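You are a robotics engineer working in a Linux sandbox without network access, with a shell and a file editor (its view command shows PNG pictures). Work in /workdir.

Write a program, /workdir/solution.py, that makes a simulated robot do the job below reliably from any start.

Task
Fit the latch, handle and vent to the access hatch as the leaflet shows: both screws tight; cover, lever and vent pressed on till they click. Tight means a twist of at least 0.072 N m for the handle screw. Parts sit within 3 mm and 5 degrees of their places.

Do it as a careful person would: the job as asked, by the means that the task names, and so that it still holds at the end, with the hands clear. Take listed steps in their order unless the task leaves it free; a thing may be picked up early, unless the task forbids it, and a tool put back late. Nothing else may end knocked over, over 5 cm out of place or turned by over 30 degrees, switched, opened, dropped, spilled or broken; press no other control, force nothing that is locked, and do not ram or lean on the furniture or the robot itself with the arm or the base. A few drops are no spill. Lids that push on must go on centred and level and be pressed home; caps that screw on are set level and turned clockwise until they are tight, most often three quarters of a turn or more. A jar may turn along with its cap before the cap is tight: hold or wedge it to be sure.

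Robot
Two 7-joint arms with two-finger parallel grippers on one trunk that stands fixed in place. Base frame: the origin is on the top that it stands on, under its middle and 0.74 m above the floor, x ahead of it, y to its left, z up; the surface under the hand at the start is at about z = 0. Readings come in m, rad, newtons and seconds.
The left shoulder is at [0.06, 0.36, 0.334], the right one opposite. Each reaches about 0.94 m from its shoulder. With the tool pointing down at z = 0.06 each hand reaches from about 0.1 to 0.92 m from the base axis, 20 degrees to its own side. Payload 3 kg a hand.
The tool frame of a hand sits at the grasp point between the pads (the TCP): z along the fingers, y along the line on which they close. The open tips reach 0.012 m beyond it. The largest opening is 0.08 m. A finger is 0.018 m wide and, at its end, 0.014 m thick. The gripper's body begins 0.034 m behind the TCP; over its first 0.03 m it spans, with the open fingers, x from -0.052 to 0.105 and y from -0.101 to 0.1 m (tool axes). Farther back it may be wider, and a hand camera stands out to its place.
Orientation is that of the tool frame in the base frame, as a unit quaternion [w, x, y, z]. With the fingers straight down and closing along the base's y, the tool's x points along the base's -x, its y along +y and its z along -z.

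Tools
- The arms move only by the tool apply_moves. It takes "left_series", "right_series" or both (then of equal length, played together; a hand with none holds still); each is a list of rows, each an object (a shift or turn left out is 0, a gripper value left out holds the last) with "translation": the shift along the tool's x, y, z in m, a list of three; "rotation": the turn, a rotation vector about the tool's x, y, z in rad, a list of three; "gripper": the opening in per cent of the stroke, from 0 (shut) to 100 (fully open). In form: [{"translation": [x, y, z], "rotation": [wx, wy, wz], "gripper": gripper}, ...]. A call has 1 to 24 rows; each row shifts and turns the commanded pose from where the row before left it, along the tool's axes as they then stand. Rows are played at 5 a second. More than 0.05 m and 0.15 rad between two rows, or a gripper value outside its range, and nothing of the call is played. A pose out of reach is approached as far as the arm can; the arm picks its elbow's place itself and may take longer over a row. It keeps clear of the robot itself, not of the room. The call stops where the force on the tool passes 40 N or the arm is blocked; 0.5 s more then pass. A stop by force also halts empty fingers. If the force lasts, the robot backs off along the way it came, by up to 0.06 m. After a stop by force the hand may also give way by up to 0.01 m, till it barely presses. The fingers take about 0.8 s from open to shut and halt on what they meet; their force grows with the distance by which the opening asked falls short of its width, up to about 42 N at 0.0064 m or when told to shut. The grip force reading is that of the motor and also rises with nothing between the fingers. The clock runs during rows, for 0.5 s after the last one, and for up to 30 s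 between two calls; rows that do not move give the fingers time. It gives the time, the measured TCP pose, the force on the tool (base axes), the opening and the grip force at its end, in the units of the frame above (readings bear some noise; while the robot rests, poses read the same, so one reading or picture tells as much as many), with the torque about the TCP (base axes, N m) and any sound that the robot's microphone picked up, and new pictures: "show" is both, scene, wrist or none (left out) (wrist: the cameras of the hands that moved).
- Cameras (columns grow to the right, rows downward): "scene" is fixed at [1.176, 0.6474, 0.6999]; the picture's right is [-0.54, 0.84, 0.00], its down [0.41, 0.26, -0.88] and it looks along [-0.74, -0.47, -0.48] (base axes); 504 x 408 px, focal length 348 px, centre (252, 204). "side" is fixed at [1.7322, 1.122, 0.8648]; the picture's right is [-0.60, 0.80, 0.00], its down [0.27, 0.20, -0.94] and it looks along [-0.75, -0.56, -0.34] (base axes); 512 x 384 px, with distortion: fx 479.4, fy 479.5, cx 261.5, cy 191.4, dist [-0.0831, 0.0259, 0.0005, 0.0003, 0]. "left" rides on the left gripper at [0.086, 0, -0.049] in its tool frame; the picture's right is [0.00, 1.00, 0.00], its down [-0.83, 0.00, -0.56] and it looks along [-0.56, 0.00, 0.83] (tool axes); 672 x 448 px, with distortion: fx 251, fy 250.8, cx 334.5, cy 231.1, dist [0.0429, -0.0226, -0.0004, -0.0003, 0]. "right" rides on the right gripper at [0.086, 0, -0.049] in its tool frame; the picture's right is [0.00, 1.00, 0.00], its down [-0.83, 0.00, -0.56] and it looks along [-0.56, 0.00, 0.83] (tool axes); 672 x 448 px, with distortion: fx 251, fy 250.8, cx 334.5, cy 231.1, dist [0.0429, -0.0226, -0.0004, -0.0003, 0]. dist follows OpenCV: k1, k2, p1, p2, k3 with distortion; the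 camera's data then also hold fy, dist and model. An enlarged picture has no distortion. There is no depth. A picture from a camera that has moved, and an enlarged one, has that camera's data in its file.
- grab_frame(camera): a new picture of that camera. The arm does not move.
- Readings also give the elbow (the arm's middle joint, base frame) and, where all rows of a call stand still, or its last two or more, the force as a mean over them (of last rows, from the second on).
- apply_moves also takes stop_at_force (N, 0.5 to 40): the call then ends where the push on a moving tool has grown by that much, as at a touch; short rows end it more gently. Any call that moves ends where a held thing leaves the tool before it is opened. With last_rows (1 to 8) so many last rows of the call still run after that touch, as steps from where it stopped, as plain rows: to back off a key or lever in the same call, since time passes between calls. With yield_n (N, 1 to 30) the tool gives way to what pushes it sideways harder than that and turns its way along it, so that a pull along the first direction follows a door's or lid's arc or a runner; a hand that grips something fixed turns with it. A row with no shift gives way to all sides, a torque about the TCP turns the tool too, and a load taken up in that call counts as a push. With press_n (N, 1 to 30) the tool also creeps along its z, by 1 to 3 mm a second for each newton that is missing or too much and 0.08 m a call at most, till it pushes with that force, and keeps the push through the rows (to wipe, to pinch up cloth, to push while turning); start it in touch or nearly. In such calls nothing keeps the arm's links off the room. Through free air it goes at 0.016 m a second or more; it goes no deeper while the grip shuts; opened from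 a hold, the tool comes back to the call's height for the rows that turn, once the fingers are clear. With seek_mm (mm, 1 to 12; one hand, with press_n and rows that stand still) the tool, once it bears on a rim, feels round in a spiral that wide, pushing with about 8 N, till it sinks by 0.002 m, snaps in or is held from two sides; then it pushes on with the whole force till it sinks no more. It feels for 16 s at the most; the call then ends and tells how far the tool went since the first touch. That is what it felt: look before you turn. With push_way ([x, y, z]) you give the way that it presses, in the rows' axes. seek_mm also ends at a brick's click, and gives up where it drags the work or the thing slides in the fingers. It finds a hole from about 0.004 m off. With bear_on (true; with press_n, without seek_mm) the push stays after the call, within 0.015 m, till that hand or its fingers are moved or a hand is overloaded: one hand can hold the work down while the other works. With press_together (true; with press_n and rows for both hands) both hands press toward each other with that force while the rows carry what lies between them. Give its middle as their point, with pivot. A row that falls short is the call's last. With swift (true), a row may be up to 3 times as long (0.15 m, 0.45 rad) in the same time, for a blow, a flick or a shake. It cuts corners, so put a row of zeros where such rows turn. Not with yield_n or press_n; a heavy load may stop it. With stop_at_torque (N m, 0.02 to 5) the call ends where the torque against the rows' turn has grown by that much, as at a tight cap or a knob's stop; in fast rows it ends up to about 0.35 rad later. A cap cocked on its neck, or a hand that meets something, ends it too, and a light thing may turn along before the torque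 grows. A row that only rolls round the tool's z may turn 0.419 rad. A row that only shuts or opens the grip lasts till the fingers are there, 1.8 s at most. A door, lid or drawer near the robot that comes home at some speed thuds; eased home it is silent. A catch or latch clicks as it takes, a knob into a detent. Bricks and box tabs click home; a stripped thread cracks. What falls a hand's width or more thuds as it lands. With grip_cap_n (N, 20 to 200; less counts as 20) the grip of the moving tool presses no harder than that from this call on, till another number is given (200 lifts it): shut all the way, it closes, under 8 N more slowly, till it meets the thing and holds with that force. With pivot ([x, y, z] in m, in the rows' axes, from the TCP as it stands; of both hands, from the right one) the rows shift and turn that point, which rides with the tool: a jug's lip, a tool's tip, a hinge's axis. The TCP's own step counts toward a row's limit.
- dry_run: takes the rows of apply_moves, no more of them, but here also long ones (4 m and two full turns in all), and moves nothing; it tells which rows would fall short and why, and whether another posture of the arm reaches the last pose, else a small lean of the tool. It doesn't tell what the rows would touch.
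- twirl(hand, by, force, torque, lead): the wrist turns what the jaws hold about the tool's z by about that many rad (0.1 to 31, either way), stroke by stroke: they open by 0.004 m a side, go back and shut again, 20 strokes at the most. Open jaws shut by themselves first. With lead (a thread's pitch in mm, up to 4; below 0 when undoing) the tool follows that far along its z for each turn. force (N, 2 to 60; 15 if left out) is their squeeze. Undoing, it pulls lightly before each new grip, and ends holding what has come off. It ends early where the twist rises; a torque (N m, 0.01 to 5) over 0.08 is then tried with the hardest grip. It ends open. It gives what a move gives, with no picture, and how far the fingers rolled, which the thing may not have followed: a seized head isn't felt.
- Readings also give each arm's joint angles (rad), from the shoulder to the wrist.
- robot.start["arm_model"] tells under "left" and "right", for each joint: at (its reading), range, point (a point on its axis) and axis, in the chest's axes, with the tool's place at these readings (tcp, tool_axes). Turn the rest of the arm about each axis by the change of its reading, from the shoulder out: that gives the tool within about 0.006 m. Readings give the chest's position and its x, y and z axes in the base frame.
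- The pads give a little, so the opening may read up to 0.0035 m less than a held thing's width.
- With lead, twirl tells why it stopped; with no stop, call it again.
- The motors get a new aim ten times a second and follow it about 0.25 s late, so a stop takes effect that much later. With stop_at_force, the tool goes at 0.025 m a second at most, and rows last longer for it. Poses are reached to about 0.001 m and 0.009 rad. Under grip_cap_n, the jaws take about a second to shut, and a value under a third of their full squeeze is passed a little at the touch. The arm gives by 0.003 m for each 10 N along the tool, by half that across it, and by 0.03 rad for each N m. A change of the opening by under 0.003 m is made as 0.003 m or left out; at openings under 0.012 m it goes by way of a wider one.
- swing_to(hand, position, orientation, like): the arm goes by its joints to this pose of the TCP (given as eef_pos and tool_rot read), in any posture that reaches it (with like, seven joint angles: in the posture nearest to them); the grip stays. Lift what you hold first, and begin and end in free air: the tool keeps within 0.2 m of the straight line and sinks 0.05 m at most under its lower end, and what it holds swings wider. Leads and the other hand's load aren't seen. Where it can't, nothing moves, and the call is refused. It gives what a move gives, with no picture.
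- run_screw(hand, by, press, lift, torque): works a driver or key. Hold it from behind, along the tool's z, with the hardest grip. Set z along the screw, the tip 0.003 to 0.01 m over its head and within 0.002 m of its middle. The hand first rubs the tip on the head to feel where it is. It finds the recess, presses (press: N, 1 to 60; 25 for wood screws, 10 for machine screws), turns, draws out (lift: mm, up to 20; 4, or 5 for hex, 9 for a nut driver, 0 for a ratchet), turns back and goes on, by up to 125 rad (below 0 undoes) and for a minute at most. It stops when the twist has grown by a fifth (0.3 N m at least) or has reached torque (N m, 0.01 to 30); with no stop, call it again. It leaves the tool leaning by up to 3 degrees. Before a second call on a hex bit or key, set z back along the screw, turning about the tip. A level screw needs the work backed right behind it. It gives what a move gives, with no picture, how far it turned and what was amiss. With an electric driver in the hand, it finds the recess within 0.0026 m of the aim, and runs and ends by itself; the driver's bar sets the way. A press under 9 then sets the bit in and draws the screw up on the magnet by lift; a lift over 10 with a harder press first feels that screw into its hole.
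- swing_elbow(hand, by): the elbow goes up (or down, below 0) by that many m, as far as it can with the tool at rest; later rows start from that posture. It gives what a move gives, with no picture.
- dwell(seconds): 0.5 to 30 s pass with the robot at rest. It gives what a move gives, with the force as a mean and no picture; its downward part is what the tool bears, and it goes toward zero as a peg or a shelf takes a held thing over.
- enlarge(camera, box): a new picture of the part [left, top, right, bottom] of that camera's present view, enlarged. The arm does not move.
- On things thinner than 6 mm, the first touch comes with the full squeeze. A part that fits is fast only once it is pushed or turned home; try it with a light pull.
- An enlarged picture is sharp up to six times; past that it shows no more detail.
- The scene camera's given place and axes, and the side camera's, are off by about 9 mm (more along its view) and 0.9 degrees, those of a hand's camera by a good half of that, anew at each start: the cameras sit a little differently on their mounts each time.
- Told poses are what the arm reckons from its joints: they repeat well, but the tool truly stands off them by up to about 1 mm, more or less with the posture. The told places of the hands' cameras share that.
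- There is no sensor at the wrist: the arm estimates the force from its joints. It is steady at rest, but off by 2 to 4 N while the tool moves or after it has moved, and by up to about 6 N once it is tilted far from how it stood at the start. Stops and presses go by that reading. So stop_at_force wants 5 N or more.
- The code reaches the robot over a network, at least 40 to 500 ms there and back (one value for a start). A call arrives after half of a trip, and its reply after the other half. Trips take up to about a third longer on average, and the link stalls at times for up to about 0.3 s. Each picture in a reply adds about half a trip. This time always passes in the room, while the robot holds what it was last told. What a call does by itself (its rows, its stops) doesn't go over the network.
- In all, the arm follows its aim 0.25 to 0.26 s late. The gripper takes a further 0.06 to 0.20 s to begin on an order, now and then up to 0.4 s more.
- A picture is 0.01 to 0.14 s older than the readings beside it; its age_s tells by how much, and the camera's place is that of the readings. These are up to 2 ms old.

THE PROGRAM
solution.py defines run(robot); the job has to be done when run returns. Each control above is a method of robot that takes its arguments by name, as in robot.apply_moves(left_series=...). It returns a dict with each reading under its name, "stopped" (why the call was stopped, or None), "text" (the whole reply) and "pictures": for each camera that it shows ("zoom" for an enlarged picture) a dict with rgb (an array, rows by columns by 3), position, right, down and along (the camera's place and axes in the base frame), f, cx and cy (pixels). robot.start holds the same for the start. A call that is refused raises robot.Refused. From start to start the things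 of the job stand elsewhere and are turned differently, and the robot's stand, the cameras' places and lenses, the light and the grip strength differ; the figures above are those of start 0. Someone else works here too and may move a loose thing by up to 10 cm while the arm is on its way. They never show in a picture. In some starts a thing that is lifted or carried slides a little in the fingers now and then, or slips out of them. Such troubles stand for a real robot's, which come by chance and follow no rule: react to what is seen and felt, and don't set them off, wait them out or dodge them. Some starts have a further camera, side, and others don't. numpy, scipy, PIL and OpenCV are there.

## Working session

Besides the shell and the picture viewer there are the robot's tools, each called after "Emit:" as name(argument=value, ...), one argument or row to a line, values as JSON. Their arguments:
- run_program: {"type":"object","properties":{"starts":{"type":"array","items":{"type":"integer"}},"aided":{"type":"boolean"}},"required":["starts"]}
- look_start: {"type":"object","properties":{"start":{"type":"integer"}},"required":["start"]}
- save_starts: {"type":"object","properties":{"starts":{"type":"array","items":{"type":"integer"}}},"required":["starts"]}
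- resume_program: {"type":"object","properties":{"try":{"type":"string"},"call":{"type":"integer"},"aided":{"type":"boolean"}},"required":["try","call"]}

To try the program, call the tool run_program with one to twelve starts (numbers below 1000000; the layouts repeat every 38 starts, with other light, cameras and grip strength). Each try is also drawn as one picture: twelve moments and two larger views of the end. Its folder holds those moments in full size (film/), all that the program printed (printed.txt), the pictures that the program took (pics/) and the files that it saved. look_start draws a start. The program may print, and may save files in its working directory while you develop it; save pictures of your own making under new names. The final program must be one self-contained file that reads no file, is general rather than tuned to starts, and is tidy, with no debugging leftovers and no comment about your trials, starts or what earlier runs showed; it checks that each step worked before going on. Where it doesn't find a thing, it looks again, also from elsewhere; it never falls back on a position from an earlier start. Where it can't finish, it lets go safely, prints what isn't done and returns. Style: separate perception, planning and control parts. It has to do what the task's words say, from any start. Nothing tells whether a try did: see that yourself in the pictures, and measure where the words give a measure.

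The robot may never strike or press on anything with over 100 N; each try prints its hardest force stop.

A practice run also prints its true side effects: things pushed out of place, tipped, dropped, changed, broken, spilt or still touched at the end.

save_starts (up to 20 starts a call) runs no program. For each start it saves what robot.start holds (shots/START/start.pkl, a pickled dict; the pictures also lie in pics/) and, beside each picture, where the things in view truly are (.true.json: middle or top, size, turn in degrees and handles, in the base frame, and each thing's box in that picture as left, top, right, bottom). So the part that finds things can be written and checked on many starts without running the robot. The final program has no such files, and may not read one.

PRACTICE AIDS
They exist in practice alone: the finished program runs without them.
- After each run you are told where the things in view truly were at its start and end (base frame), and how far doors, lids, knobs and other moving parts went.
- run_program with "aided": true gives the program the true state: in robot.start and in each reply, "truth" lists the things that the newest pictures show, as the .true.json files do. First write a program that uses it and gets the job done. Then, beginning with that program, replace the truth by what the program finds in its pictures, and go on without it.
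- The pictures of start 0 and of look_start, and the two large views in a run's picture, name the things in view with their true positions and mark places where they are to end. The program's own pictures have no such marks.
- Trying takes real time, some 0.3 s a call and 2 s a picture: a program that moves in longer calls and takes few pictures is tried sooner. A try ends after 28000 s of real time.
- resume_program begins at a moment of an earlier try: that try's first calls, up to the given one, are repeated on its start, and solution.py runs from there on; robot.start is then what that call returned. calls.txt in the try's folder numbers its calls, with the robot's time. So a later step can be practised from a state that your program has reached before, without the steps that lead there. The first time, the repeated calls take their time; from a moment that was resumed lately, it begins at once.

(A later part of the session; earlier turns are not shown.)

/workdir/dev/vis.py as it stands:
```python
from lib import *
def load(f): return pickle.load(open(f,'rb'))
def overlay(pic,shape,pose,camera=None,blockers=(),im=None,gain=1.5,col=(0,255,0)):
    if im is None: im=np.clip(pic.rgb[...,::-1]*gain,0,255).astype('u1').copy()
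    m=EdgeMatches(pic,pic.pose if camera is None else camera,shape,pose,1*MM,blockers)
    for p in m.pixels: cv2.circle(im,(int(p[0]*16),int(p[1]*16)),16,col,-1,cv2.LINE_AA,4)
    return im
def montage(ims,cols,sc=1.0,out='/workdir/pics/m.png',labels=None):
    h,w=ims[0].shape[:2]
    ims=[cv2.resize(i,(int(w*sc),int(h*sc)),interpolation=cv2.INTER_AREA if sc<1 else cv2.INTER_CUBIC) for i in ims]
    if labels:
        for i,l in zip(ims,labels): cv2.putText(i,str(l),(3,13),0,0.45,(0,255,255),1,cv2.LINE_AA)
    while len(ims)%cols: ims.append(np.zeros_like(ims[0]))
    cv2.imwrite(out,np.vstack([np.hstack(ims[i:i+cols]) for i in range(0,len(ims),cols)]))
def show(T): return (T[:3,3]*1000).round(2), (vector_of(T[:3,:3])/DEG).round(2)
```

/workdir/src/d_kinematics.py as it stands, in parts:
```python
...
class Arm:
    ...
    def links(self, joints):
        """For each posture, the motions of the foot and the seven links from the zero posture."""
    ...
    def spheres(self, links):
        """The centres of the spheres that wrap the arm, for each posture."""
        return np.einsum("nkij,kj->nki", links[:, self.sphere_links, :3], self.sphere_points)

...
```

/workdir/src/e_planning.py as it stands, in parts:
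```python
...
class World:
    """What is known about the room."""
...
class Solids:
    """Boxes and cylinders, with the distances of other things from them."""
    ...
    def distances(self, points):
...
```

```bash
cd /workdir/dev; cat > t30.py <<'E'
from h import *
out=[]
for d in sorted(sum((glob.glob(f'/workdir/runs/{a}*') for a in sys.argv[1:]),[])):
    st=load('/workdir/shots/%d/start.pkl'%(int(d.split('start')[1])%38)); A={k:Arm(st,k) for k in('left','right')}; M=Solids([World.MAST])
    f=open(d+'/log.pkl','rb')
    while True:
        try: n,name,k,r=pickle.load(f)
        except EOFError: break
        if name=='swing_to':
            h=k['hand']; a=A[h]; q=np.array(r[h+'_joint angles']); l=np.array(k['like']); g=[]
            for x in(l,q):
                c=a.spheres(a.links(x[None]))[0]; dd=M.distances(c)[:,0]-a.radii; g.append((round(dd.min()*1000),(c[dd.argmin()]*1000).round().astype(int).tolist()))
            out.append((g[0][0],d[-11:],n,round(np.abs(q-l).max(),2),g[0][1],g[1]))
for o in sorted(out)[:22]: print(o)
E
python3 t30.py 024 025 026 | sed 's/np.float64//'
```

```text
(8, '/026_start9', 32, (0.21), [112, 139, 413], (23, [110, 156, 449]))
(9, '024_start12', 22, (0.01), [145, 32, 632], (7, [143, 33, 632]))
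(9, '025_start12', 317, (0.01), [117, 123, 541], (8, [116, 123, 541]))
(9, '026_start12', 22, (0.02), [145, 35, 632], (7, [143, 36, 632]))
(10, '026_start29', 426, (0.05), [143, 90, 424], (8, [142, 87, 423]))
(11, '024_start12', 24, (0.04), [147, 39, 726], (10, [146, 39, 726]))
(11, '024_start12', 354, (0.03), [122, 122, 454], (8, [123, 118, 452]))
(11, '026_start12', 24, (0.04), [147, 42, 725], (12, [148, 44, 726]))
(13, '024_start12', 97, (0.09), [65, 145, 586], (30, [75, 162, 599]))
(13, '024_start12', 335, (0.04), [115, 130, 474], (10, [113, 127, 474]))
(14, '/026_start9', 108, (0.05), [113, 132, 465], (18, [110, 137, 469]))
(14, '/026_start9', 112, (0.05), [-24, 150, 576], (26, [45, 162, 559]))
(14, '/026_start9', 180, (0.05), [-24, 150, 576], (26, [44, 162, 559]))
(14, '024_start12', 323, (0.01), [106, 135, 565], (14, [106, 135, 564]))
(14, '026_start29', 37, (0.04), [111, 133, 474], (12, [109, 131, 474]))
(15, '/026_start9', 101, (0.01), [88, 141, 626], (15, [87, 141, 626]))
(16, '/026_start1', 22, (0.03), [152, 37, 632], (13, [149, 37, 631]))
(16, '/026_start9', 22, (0.03), [152, 36, 632], (15, [151, 36, 632]))
(16, '024_start12', 233, (0.05), [99, 146, 583], (26, [104, 155, 591]))
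(17, '024_start12', 350, (0.03), [-14, 153, 560], (23, [-10, 159, 566]))
(18, '/026_start1', 24, (0.02), [154, 43, 665], (18, [154, 43, 665]))
(18, '/026_start9', 99, (0.02), [65, 144, 559], (15, [67, 141, 557]))
```

```bash
cd /workdir; wc src/*.py
```

```text
   120    409   3210 src/a_geometry.py
    99    679   5240 src/b_models.py
   180   1333   9458 src/b_parts.py
   243   1484  12395 src/c_perception.py
   315   2287  17994 src/c_search.py
   108    778   6305 src/d_kinematics.py
   280   1492  13298 src/e_planning.py
   216   1497  11904 src/f_choices.py
   265   1725  13532 src/f_moves.py
   145    773   7465 src/g_control.py
   239   1433  12511 src/h_sight.py
   147    758   7599 src/i_handling.py
   248   1308  12060 src/j_job.py
  2605  15956 132971 total
```

```bash
cd /workdir; cat src/j_job.py
```

```text
# ======================================================================================
# The job
# ======================================================================================

class Job:
    ATTEMPTS = 6
    PRESS_FORCE = 30
    SCREW_TORQUE = 0.12
    AIMS = np.array([(0, 0), (0, 0), (0.9, 0), (-0.9, 0), (0, 0.9), (0, -0.9), (1.3, 1.3), (-1.3, -1.3), (1.3, -1.3), (-1.3, 1.3)])
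    # For the parts that click on: the height of the face to press, and the opening to press it with.
    PRESSED = {COVER: (14.8 * MM, 30 * MM), LEVER: (44.8 * MM, 0.0), VENT: (20.7 * MM, 20 * MM)}

    def __init__(self, robot):
        self.robot, self.world = robot, World()
        self.hands = [Hand(robot, side, self.world) for side in ("left", "right")]
        self.hand = self.sight = self.handling = None
        self.left_at_seat = None
        self.tight = []

    def steps(self):
        parts = self.world.parts
        screws = [part for part in parts if part.kind is SCREW]
        first, last = parts.index(screws[0]) + len(screws), functools.partial
        return ([("find the hatch and the parts", self.get_ready)]
                + [(f"fit the {part.name}", last(self.fit, part)) for part in parts[:first]]
                + [(f"tighten the {screw.name}", last(self.tighten, screw)) for screw in screws]
                + [("put the driver back", self.return_driver)]
                + [(f"fit the {part.name}", last(self.fit, part)) for part in parts[first:]])

    def get_ready(self):
        world = self.world
        world.bench = look_for_bench(self.hands)
        world.driver.pose = world.bench @ DRIVER_IN_HOLDER
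        poses = [world.bench @ frame((x, y, 0.25), downward(0)) for x in (0, 0.25, 0.5) for y in (0, 0.1, 0.2)]
        idle, self.hand = sorted(self.hands[::-1], key=lambda hand: sum(len(hand.arm.postures(pose)) > 0 for pose in poses))
        idle.go(plan_rest(idle))
        self.sight = Sight(self.hand)
        self.handling = Handling(self.hand, self.sight)
        self.sight.survey()

    # Fitting a part

    def fit(self, part):
        if self.left_at_seat is not part or part.pose is None:
            self.left_at_seat = None
            for _ in range(2):
                self.insert(part, self.handling.fetch(part))
                if difference(part.pose, seated_like(self.world, part, part.pose))[1] < 45 * DEG:
                    break
            else:
                raise Trouble(f"the {part.name} can't be turned the right way")
            self.left_at_seat = part
        if part.kind is LATCH:
            self.push_latch(part)
        elif part.kind in self.PRESSED:
            self.press(part)
        self.check(part)

    def align(self, part):
        """Measures the seat and the part in the fingers in one picture."""
        hand, world = self.hand, self.world
        seat = apply(release_pose(world, part), part.kind.corners)
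        around = level_points(frame(seat.mean(0) * (1, 1, 0)), (-0.035, 0.035), (-0.035, 0.035), HATCH_TOP)
        picture = hand.zoom(np.vstack([around, apply(hand.pose @ hand.load[1], part.kind.corners)]), 5 * MM)
        self.sight.measure_load(part, picture=picture)
        self.sight.refit_hatch([picture], seat.mean(0), anchor_of(world, part))

    def insert(self, part, reach):
        """Brings the held part into its seat and lets go. After a miss it looks again and aims a little aside."""
        hand, world, planned = self.hand, self.world, self.hand.load[1]
        goal = inverse(world.hatch.pose) @ reach.tool @ planned
        way = world.hatch.pose[:3, :3] @ part.seat.way
        across = axes_from(way, EY if abs(way[2]) else EZ)[:, :2] * MM

        def tool_at(offset):
            if has_shifted(part.kind, planned, hand.load[1], 4 * MM):
                raise Trouble(f"the {part.name} has slid in the fingers")
            return moved(world.hatch.pose @ goal @ inverse(hand.load[1]), offset)

        hand.go(*reach.over[::-1], reach.tool, *reach.out, without=[part])
        self.align(part)
        hand.glide(tool_at(-way))
        for aside in self.AIMS @ across.T:
            self.align(part)
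            hand.glide(tool_at(aside - way))
            start, held = hand.aim, hand.load[1]
            is_in = hand.feel_along(tool_at(aside), step=3 * MM) < 1.5 * MM or self.is_entered(part)
            if is_in and part.kind is SCREW:
                self.sight.measure_load(part)
                is_in = not has_shifted(SCREW, held, hand.load[1], 3 * MM)
            if is_in:
                return self.handling.let_go(reach.opening, [inverse(reach.tool) @ pose for pose in reach.out])
            hand.glide(start, step=8 * MM)
        raise Trouble(f"the {part.name} does not go into its seat")

    def is_entered(self, part):
        """Whether a part that has to be pressed on has come to where that begins."""
        height = (inverse(self.world.hatch.pose @ part.seat.home) @ self.hand.pose @ self.hand.load[1])[2, 3]
        return height < {COVER: 5 * MM, LEVER: 12 * MM, VENT: 8 * MM}.get(part.kind, -np.inf)

    def push_latch(self, latch):
        """Pushes the latch home by its faceplate, with a finger on either side of the bolt."""
        hand, world = self.hand, self.world
        home = world.hatch.pose @ latch.seat.home
        out = max((inverse(home) @ latch.pose)[1, 3], 0) + 8 * MM
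        hand.set_opening(24 * MM)
        ends = [home @ frame((0, 69 * MM, 13.5 * MM), downward(yaw)) for yaw in (90 * DEG, -90 * DEG)]
        paths = [[moved(end, home[:3, 1] * out + EZ * 0.05), moved(end, home[:3, 1] * out), end] for end in ends]
        above, before, end = hand.go_to_any(cheapest(hand.space(without=[latch]), hand.joints, [(0, p) for p in paths], 2))
        if hand.feel_along(before) < 2 * MM:
            hand.feel_along(end, step=3 * MM)
            latch.pose = home
        hand.glide(before, above)

    def press(self, part):
        """Presses a part on from above, with the fingertips."""
        hand, world = self.hand, self.world
        height, opening = self.PRESSED[part.kind]
        top = world.hatch.pose @ part.seat.home @ shift(z=height + Grasps.TIP)
        hand.set_opening(opening)
        tools = [frame(place_of(top), downward(yaw_of(top) + yaw)) for yaw in np.arange(8) * 45 * DEG]
        room = hand.space(without=[part]).hand_gaps(tools)
        options = [(0.0, [moved(tool, EZ * 0.04), tool]) for tool, gap in zip(tools, room) if gap > 2 * MM]
        above, tool = hand.go_to_any(cheapest(hand.space(without=[part]), hand.joints, options, 3))
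        hand.glide(moved(tool, EZ * 15 * MM))
        hand.glide(moved(tool, -EZ * 12 * MM), step=1.5 * MM, stop_at_force=self.PRESS_FORCE)
        hand.glide(above)
        part.pose = seated_like(world, part, part.pose)

    def check(self, part):
        """Looks whether the part sits at its seat. If it does not, it counts as loose again."""
        pose = self.sight.inspect(part)
        if pose is None:
            self.left_at_seat = None
            raise Trouble(f"the {part.name} is not at its seat")
        home = seated_like(self.world, part, pose)
        off = apply(inverse(home) @ pose, part.kind.corners) - part.kind.corners
        part.pose = pose
        aside, above = np.linalg.norm(off[:, :2].mean(0)), off[:, 2].max()
        if part.kind is SCREW:
            is_home = aside < 3 * MM and above < 20 * MM
        else:
            is_home = aside < 2 * MM and above < (3 * MM if part.kind in (SPINDLE, CASSETTE) else 1.5 * MM)
        if not is_home:
            if not (part.kind is LATCH or part.kind in self.PRESSED and aside < 2 * MM):
                self.left_at_seat = None
            raise Trouble(f"the {part.name} is {aside / MM:.1f} mm beside and {above / MM:.1f} mm above its seat")
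        part.pose, part.fitted, self.left_at_seat = pose if part.kind is SCREW else home, True, None

    # The screws

    def take_driver(self):
        hand, driver = self.hand, self.world.driver
        points = apply(driver.pose, DRIVER.corners)
        pictures = self.sight.views(points[points[:, 2] > 0.08], 0.22, 45 * DEG, 2, without=[driver])
        fit = self.sight.match(driver, pictures, [driver.pose], spread(2, 2, 0.5, 2, 2, 8), 5 * MM, 2)
        if fit.score < 0.4:
            raise Trouble("the driver is not in its holder")
        driver.pose = fit.pose
        from_behind = grasps_of(DRIVER).poses[:, 2, 2] < -0.999
        transfer = best_transfer(Access(hand, DRIVER, driver.pose, 20 * MM, [driver], -0.08 * EZ, wanted=from_behind))
        if not transfer:
            raise Trouble("the hand can't get at the driver")
        self.handling.take(driver, transfer[1])

    def tighten(self, screw):
        hand, world, driver = self.hand, self.world, self.world.driver
        if self.handling.held is not driver:
            self.take_driver()

        def tool_at(yaw, height):
            rotation = downward(yaw)
            return frame(apply(screw.pose, (0, 0, 4 * MM)) + EZ * height - rotation @ place_of(hand.load[1]), rotation)

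        head, solids = apply(screw.pose, SCREW.corners), world.solids([screw])
        options = []
        for yaw in np.arange(12) * 30 * DEG:
            poses = [tool_at(yaw, 0.04), tool_at(yaw, -0.015)]
            if hand.space().hand_gaps(poses).min() > 15 * MM:
                options.append((3 * hidden(head, place_of(poses[1] @ hand.told_mount), solids).mean(), poses))
        above = hand.go_to_any(cheapest(hand.space(), hand.joints, options, 3))[0]
        yaw = yaw_of(above) + math.pi
        for height in (12 * MM, 6 * MM):
            hand.glide(tool_at(yaw, height))
            self.sight.measure_load(driver)
            self.sight.glance(screw, spread(1.5, 1.5, 0.3, 1, 1, 0))
        hand.glide(tool_at(yaw, 5 * MM))
        reply = hand.read(self.robot.run_screw(hand=hand.side, by=120, press=10, torque=self.SCREW_TORQUE))
        hand.aim = hand.pose
        hand.glide(moved(hand.pose, EZ * 0.045))

    def return_driver(self):
        hand, world, driver = self.hand, self.world, self.world.driver
        transfer = plan_leaving(hand, driver, world.bench @ DRIVER_IN_HOLDER, -0.072 * EZ)
        if not transfer:
            raise Trouble("the driver can't be got to its holder")
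        reach = transfer[1]
        hand.go(*reach.over[::-1], reach.tool, *reach.out, without=[driver])
        self.sight.measure_load(driver)
        tool = world.bench @ DRIVER_IN_HOLDER @ inverse(hand.load[1])
        hand.glide(moved(tool, EZ * 0.072))
        if hand.feel_along(tool) > 4 * MM:
            hand.glide(moved(tool, EZ * 0.085))
            raise Trouble("the driver does not go into its holder")
        self.handling.let_go(reach.opening, [inverse(reach.tool) @ pose for pose in reach.out])

    # Going on after trouble

    def recover(self, trouble, attempt):
        hand, handling = self.hand, self.handling
        if handling is None:
            return
        if isinstance(trouble, Dropped):
            handling.held.last_place = place_of(hand.pose)
            handling.held = hand.load = None
        hand.get_clear()
        if handling.held is None and self.world.is_surveyed:
            hand.set_opening(hand.FULL_OPENING)
            if attempt % 2:
                self.sight.review()
            else:
                self.sight.locate_hatch()

    def insist(self, name, step):
        trouble = None
        for attempt in range(self.ATTEMPTS):
            try:
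                if trouble is not None:
                    self.recover(trouble, attempt - 1)
                step()
                return True
            except Trouble as error:
                print(f"Trouble while trying to {name}: {error}.")
                trouble = error
        return False

    def run(self):
        steps = self.steps()
        for index, (name, step) in enumerate(steps):
            if not self.insist(name, step):
                print("Not done:", ", ".join(name for name, _ in steps[index:]) + ".")
                return


def run(robot):
    Job(robot).run()
```

```bash
cd /workdir; cat src/i_handling.py src/h_sight.py
```

```text
# ======================================================================================
# Control: taking, putting down and making room
# ======================================================================================

class Handling:
    """Moves things about with one hand."""

    FIRM, GENTLE = 200, 25

    def __init__(self, hand, sight):
        self.hand, self.sight, self.world = hand, sight, hand.world
        self.held = None

    def take(self, thing, reach):
        hand, kind, planned = self.hand, thing.kind, thing.pose
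        has_room = hand.space(hand.FULL_OPENING).gaps(reach.out[-1:])[0] > 8 * MM
        hand.set_opening(hand.FULL_OPENING if has_room else reach.opening)
        hand.go(*reach.out[::-1], reach.tool, *reach.over, without=[thing])
        self.sight.glance(thing, GLANCE_SPREAD)
        correction = thing.pose @ inverse(planned)
        way_in = [correction @ pose for pose in (*reach.out[::-1], reach.tool)]
        hand.set_opening(reach.opening)
        if hand.feel_along(*way_in[1:]) > 2 * MM:
            hand.glide(*way_in[-2::-1])
            raise Trouble(f"the fingers met something on their way to the {thing.name}")
        hand.grip(self.GENTLE if kind in (COVER, VENT) else self.FIRM)
        if hand.opening < 0.6 * grasps_of(kind).widths[reach.grasp] - 3 * MM and not reach.is_nudged or hand.opening < 1 * MM:
            hand.set_opening(reach.opening)
            hand.glide(*way_in[-2::-1])
            raise Trouble(f"the fingers missed the {thing.name}")
        unturned = inverse(hand.pose) @ thing.pose
        unturned[1, 3] -= apply(unturned, place_of(inverse(reach.held)))[1]
        thing.last_place, thing.pose, thing.was_held = thing.middle, None, True
        self.held, hand.load = thing, (kind, reach.held)
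        hand.glide(*(correction @ pose for pose in reach.over), step=8 * MM)
        self.sight.measure_load(thing, [blend(reach.held, unturned, share) for share in (0.5, 1)] if reach.is_nudged else ())

    def let_go(self, opening, way_out):
        """Opens the fingers and leaves by a way that is given as seen from the tool."""
        hand, thing, tool = self.hand, self.held, self.hand.aim
        thing.pose = hand.pose @ hand.load[1]
        self.held = hand.load = None
        hand.set_opening(opening)
        hand.glide(*(tool @ pose for pose in way_out), step=8 * MM)

    def put_down(self, places):
        """Leaves the held part at the best of the places."""
        hand, part = self.hand, self.held
        for _ in range(3):
            reaches = plan_putting(hand, part, places)
            if not reaches:
                break
            reach, held = reaches[0], hand.load[1]
            hand.go(*reach.over[::-1], reach.tool, *reach.out, without=[part])
            self.sight.measure_load(part)
            if has_shifted(part.kind, held, hand.load[1], 2 * MM):
                continue
            hand.glide(reach.over[0])
            if hand.feel_along(reach.tool) < 4 * MM:
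                return self.let_go(reach.opening, [inverse(reach.tool) @ pose for pose in reach.out])
            hand.glide(*reach.over)
            places = [place for place in places if np.linalg.norm(place[1][:2, 3] - (reach.tool @ held)[:2, 3]) > 0.03]
        raise Trouble(f"there is no place to put the {part.name} down")

    def park(self, part, keep_out):
        """Moves a loose part out of the way, if it can be reached, and tells whether it could."""
        self.sight.locate(part)
        places = list(parking_places(self.world, part, keep_out))
        reach = plan_fetch(self.hand, part, lambda: places)
        if reach:
            self.take(part, reach)
            self.put_down(places)
        return bool(reach)

    def drag_hatch(self, goal):
        """Slides the hatch over the bench by one of its walls, in as many strokes as that takes."""
        hand, world, lift = self.hand, self.world, EZ * 45 * MM
        for _ in range(6):
            distance, angle = difference(world.hatch.pose, goal)
            if distance < 6 * MM and angle < 3 * DEG:
                return
            planned = world.hatch.pose
            drag = plan_drag(hand, hatch_path(planned, goal))
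            if not drag:
                break
            tools, width, posture = drag
            hand.set_opening(width + 8 * MM)
            hand.go(moved(tools[0], lift), posture=posture)
            around = level_points(planned @ VENT_AXIS, (-0.04, 0.07), (-0.08, 0.04), HATCH_TOP)
            self.sight.refit_hatch([hand.zoom(around)], place_of(tools[0]))
            grasp = inverse(planned) @ tools[0]
            if hand.feel_along(world.hatch.pose @ grasp) < 2 * MM:
                hand.grip(self.FIRM)
                hand.glide(*tools[1:], step=5 * MM)
                world.move_hatch(flat(*(hand.pose @ inverse(grasp))[:2, 3], 0, yaw_of(hand.pose @ inverse(grasp))))
                hand.set_opening(width + 8 * MM)
            hand.glide(moved(hand.pose, lift), step=8 * MM)
            self.sight.locate_hatch()
        raise Trouble("the hatch could not be slid to where it is needed")

    def move_hatch(self, wishes=()):
        for path, in_the_way, keep_out in itertools.islice(plan_hatch_move(self.hand, wishes), 4):
            if all(self.park(part, keep_out) for part in in_the_way):
                return self.drag_hatch(path[-1])
        raise Trouble("there is no room to move the hatch")

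    def make_way(self, part, at_seat):
        """Moves what keeps the hand from a part, or from its seat."""
        hand, world = self.hand, self.world
        others = [other for other in world.loose() if other is not part]
        if at_seat:
            accesses, movable = [seat_accesses(hand, part, others)[0][1]], others
        else:
            accesses, movable = sources(hand, part, [world.hatch, *world.riders(), *others]), [world.hatch, *others]
        rooms = [swept_by(reach, part.kind) for reach in some_reaches(accesses)]
        options = [(room, blockers_of(room, movable)) for room in rooms]
        for room, blockers in sorted(options, key=lambda option: len(option[1]) + 2 * (world.hatch in option[1]))[:4]:
            if blockers == [world.hatch]:
                return self.move_hatch([room for room, blockers in options if blockers == [world.hatch]])
            if blockers and all(self.park(other, room) for other in blockers if other is not world.hatch):
                return
        raise Trouble(f"the hand can't get at the {part.name}" + "'s seat" * at_seat)

    def fetch(self, part):
        """Gets the part into the hand in a way that lets it go to its seat, and gives the reach there."""
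        hand, world = self.hand, self.world
        for _ in range(9):
            if self.held is None:
                if not leaves_seats_free(world, world.hatch.pose[None]).all():
                    self.move_hatch()
                self.sight.locate(part)
            seat = Choice(seat_accesses(hand, part))
            stops = functools.cache(functools.partial(rank_stopovers, hand, part, seat))
            if self.held is None:
                is_open = bool(best_transfer(seat))
                reach = is_open and plan_fetch(hand, part, stops, seat)
                if not reach:
                    self.make_way(part, at_seat=not is_open)
                    continue
                self.take(part, reach)
            delivery = plan_delivery(hand, part)
            if delivery:
                return delivery
            self.put_down(stops())
        raise Trouble(f"the {part.name} could not be got into the right grip")


# ======================================================================================
# Control: looking
# ======================================================================================

def look_for_bench(hands):
    """Raises both hands, looks across the bench from there, and gives its rough pose."""
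    for hand in hands:
        hand.glide(frame((*hand.pose[:2, 3], 0.46), hand.pose[:3, :3]), step=45 * MM)
    found = [(0.0, None)]
    for aside in (0, 25 * DEG, -25 * DEG, 55 * DEG, -55 * DEG):
        for hand in hands:
            place = place_of(plan_rest(hand))
            yaw = math.atan2(-place[1], 0.5 - place[0]) - aside * np.sign(place[1])
            hand.go(frame(place, downward(yaw, 5 * DEG)))
            picture = hand.wide_picture()
            found += [find_bench(picture, near) for _, near in sorted(yellow_places(picture), key=lambda b: -b[0])[:3]]
        score, bench = max(found, key=lambda item: item[0])
        if aside and score > 0.14:
            return bench
    raise Trouble("the bench with the driver was not found")


def level_points(pose, xs, ys, z):
    return apply(pose, [(x, y, z) for x in xs for y in ys])


class Sight:
    """Moves the camera of a hand about and keeps the world up to date with what it shows."""

    PATCH = np.array([[-0.2, -0.11], [0.59, 0.31]])
    TILES = ((-0.06, 0.18), (0.19, 0.18), (0.44, 0.18), (0.44, -0.01), (0.19, -0.01), (-0.06, -0.01))
    SURE = 0.55

    def __init__(self, hand):
        self.hand, self.world = hand, hand.world

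    def views(self, points, distance, slant, count=1, earlier=(), without=(), margin=12 * MM, azimuth=None):
        """Pictures of the points from so many sides."""
        pictures = []
        for _ in range(count):
            eyes = [place_of(picture.pose) for picture in (*earlier, *pictures)]
            self.hand.go_to_any(plan_views(self.hand, points, distance, slant, eyes, azimuth, without))
            pictures.append(self.hand.zoom(points, margin))
        return pictures

    def match(self, thing, pictures, poses, pose_spread, reach, restarts=0, pivot=None):
        hand, blockers = self.hand, self.world.solids([thing])
        if hand.load is not None and thing.pose is not None:
            blockers += hand.load[0].shape.placed(hand.pose @ hand.load[1])
        return best_fit(pictures, thing.kind.shape, poses, pose_spread, reach, blockers, restarts, pivot)

    # The whole bench

    def tile_view(self, x, y, earlier):
        """A picture of one tile of the bench. A later one makes a point of what the earlier ones missed."""
        points = level_points(self.world.bench, x + np.linspace(-0.125, 0.125, 9), y + np.linspace(-0.095, 0.095, 7), 4 * MM)
        fixed = self.world.solids(self.world.parts)
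        points = points[Solids(fixed + SURROUNDINGS.placed(self.world.bench)).distances(points).min(-1) > 0]
        if len(points) < 4:
            return []
        missed = [points[hidden(points, place_of(picture.pose), fixed)] for picture in earlier]
        try:
            return self.views(np.vstack([points] + 3 * missed), 0.33, (20 if earlier else 12) * DEG, 1, earlier)
        except Trouble:
            return []

    def scan(self, earlier=None):
        """One more picture of each tile, added to its earlier ones."""
        return [before + self.tile_view(*tile, before) for tile, before in zip(self.TILES, earlier or [[]] * 6)]

    def survey(self):
        """Finds the hatch, the error of the camera's mount, the exact place of the holders, and the parts."""
        world, spindle = self.world, next(part for part in self.world.parts if part.kind is SPINDLE)
        tiles = self.scan()
        world.hatch.pose = find_hatch(sum(tiles, []), world.bench, self.PATCH, world.shapes()).pose
        tiles = self.scan(tiles)
        far = sum(tiles, [])
        fit = calibrate(far, self.views(self.recess_points(), 0.16, 35 * DEG, 3), self.hand.mount, world.hatch.pose, [])
        if fit.score < 0.6:
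            raise Trouble("the hatch was not found")
        world.hatch.pose = fit.pose
        world.bench = refine_bench(far, world.bench, [(HATCH.shape, fit.pose)]).pose
        world.driver.pose, spindle.pose = world.bench @ DRIVER_IN_HOLDER, world.bench @ SPINDLE_IN_HOLDER
        world.is_surveyed = True
        self.list_parts(far)

    def list_parts(self, pictures):
        """Finds the parts whose places are not known, the plainest first."""
        order = (VENT, COVER, PLATE, LATCH, CASSETTE, LEVER, SPINDLE, SCREW)
        for part in sorted((part for part in self.world.parts if part.pose is None), key=lambda p: order.index(p.kind)):
            fits = self.candidates(part, pictures, self.PATCH, False)
            part.pose = fits[0].pose if fits and fits[0].merit > 0.4 else None

    def review(self):
        """Looks over the whole bench again, for things that are no longer where they were."""
        self.locate_hatch()
        pictures = sum(self.scan(self.scan()), [])
        for part in self.world.loose():
            fit = self.match(part, pictures, [part.pose], LYING_SPREAD, 3 * MM)
            if fit.score < 0.35 and part.kind is not SPINDLE:
                part.pose = None
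        self.list_parts(pictures)

    # The hatch

    def recess_points(self):
        return level_points(self.world.hatch.pose @ SPINDLE_AXIS, (-0.035, 0.035), (-0.035, 0.057), HATCH_TOP)

    def locate_hatch(self):
        """Checks the hatch's pose from above, and searches for it where it has gone."""
        world, hatch = self.world, self.world.hatch
        pictures = self.views(level_points(hatch.pose, (-0.125, 0.125), (-0.095, 0.095), HATCH_TOP), 0.3, 20 * DEG, margin=0.04)
        fit = self.match(hatch, pictures, [hatch.pose], spread(6, 6, 0, 0, 0, 3), 8 * MM)
        for _ in range(2):
            if fit.score > 0.65:
                break
            pictures += sum(self.scan(), [])
            fit = find_hatch(pictures, world.bench, self.PATCH, world.shapes([hatch, *world.parts]))
            fit = best_fit(pictures, HATCH.shape, [fit.pose], spread(6, 6, 0, 0, 0, 3), 8 * MM, world.solids([hatch, *world.parts]))
        if fit.score < 0.55:
            raise Trouble("the hatch was not found")
        world.move_hatch(fit.pose)

    def refit_hatch(self, pictures, near, anchor=None):
        """Corrects the hatch's pose by what close pictures show around a place, of it or of a part on it."""
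        hatch = self.world.hatch
        anchor = anchor or hatch
        fit = self.match(anchor, pictures, [anchor.pose], spread(2, 2, 0, 0, 0, 0.3), 3 * MM, pivot=frame(near))
        if fit.score < self.SURE:
            raise Trouble(f"the {anchor.name} is not where it was")
        self.world.move_hatch(fit.pose @ inverse(anchor.pose) @ hatch.pose)

    # Loose parts

    def candidates(self, part, pictures, patch, thorough):
        world = self.world
        solids = Solids(world.solids([part]))

        def is_free(height):
            return lambda places: solids.distances(places + (height + 4 * MM) * EZ).min(-1) > 3 * MM

        def on_hatch(places):
            inside = is_inside(False, np.array([0.125, 0.095, 1]), apply(inverse(world.hatch.pose), places))
            return inside & is_free(HATCH_TOP)(places)

        levels = [(0.0, (lambda places: True) if part.kind is LEVER else is_free(0.0))]
        if part.was_held:
            levels.append((HATCH_TOP, on_hatch))
        return search_part(part.kind, pictures, world.bench, patch, world.shapes([part]), levels, thorough)

    def confirm(self, part, pose):
        """Looks closely at a place where the part may be, and tells whether it is there."""
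        kind, part.pose = part.kind, pose
        pictures = self.views(apply(pose, kind.corners), 0.14 + kind.radius, 28 * DEG, 2, without=[part])
        rests = [] if kind in (LEVER, SPINDLE) else resting_like(self.world, kind, pose)
        fits = [self.match(part, pictures, rests, LYING_SPREAD, 4 * MM, 2)] if rests else []
        if not fits or fits[0].merit < 0.7:
            fits.append(self.match(part, pictures, [pose], STANDING_SPREAD if kind is SPINDLE else 0.6 * PROPPED_SPREAD,
                                   4 * MM, 6))
            fits[-1].merit -= 0.08 * bool(rests)
        fit = max(fits, key=lambda fit: fit.merit)
        part.pose = fit.pose if fit.merit > self.SURE else None
        return part.pose is not None

    def locate(self, part):
        """Finds a part: where it was, else around there, else anywhere on the bench."""
        world = self.world
        if part.pose is not None:
            part.last_place = part.middle
            if self.confirm(part, part.pose):
                return
        for wide in (False, True, True)[part.last_place is None:]:
            if wide:
                self.locate_hatch()
                pictures, patch = sum(self.scan(self.scan()), []), self.PATCH
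            else:
                x, y, _ = apply(inverse(world.bench), part.last_place)
                patch = np.clip([(x - 0.13, y - 0.13), (x + 0.13, y + 0.13)], *self.PATCH)
                pictures = self.views(level_points(world.bench, *np.linspace(*patch, 6).T, 0.02), 0.3, 18 * DEG, 3)
            tried = []
            for thorough in (False, True):
                for fit in self.candidates(part, pictures, patch, thorough)[:3]:
                    if fit.merit > 0.4 and all(max(difference(fit.pose, pose) / np.array([5 * MM, 0.2])) > 1 for pose in tried):
                        tried.append(fit.pose)
                        if self.confirm(part, fit.pose):
                            return
        raise Lost(f"the {part.name} was not found")

    def glance(self, thing, pose_spread):
        """Corrects a thing's pose by one picture from where the hand is, if that shows enough of it."""
        picture = self.hand.zoom(apply(thing.pose, thing.kind.corners), 8 * MM)
        fit = self.match(thing, [picture], [thing.pose], pose_spread, 3 * MM)
        if fit.share > 0.3:
            if fit.score < 0.4:
                raise Trouble(f"the {thing.name} is not where it was")
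            thing.pose = fit.pose

    # What the hand holds

    def measure_load(self, thing, guesses=(), picture=None):
        """Measures how a thing sits between the fingers."""
        hand, (kind, held) = self.hand, self.hand.load
        picture = picture or hand.zoom(apply(hand.pose @ held, kind.corners), 10 * MM)
        poses, pivot = [hand.pose @ guess for guess in (held, *guesses)], hand.pose
        usual, wide = NUDGED_SPREAD if guesses else HELD_SPREAD[kind], SLID_SPREAD
        if kind is SCREW:
            head = apply(poses[0], SCREW.pinches[0][0])
            pivot = frame(head, axes_from(head - place_of(picture.pose), hand.pose[:3, 1]))
            poses += [twisted(pivot, [0, 0, 0, 0, pitch * DEG, 0]) @ poses[0] for pitch in (-16, -8, 8, 16)]
            wide = 3 * HELD_SPREAD[kind]
        fit = self.match(thing, [picture], poses, usual, 2.5 * MM, pivot=pivot)
        if fit.score < 0.7:
            slid = self.match(thing, [picture], poses, wide, 6 * MM, 10, pivot=pivot)
            fit = slid if slid.score > fit.score + 0.1 else fit
        if fit.score < 0.4:
            raise Trouble(f"the {thing.name} does not sit in the fingers as it should")
        hand.load = kind, inverse(hand.pose) @ fit.pose

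    # What has been fitted

    def inspect(self, part):
        """Looks at a part that was left at its seat. Gives its pose there, or None if it is not there."""
        world, kind = self.world, part.kind
        home = seated_like(world, part, part.pose)
        points = apply(home, kind.corners)
        points = points[points[:, 2] > 0.05] if kind is not LATCH else points[kind.corners[:, 1] > 0.05]
        azimuths = [yaw_of(home) + turned * DEG for turned in (60, 120)] if kind is LATCH else [None, None]
        pictures = []
        for azimuth in azimuths:
            pictures += self.views(points, 0.13 + kind.radius, (45 if kind is LATCH else 32) * DEG, 1, pictures,
                                   [world.hatch, *world.riders()][kind is LATCH:], 25 * MM, azimuth)
        guess, part.pose = part.pose, home
        self.refit_hatch(pictures, points.mean(0), anchor_of(world, part))
        home = part.pose
        blockers = world.solids([part, world.hatch] if kind is CASSETTE else [part])
        fit = best_fit(pictures, kind.shape, [home, guess], SEATED_SPREAD, 3 * MM, blockers, 2)
        return fit.pose if fit.score > 0.4 else None
```

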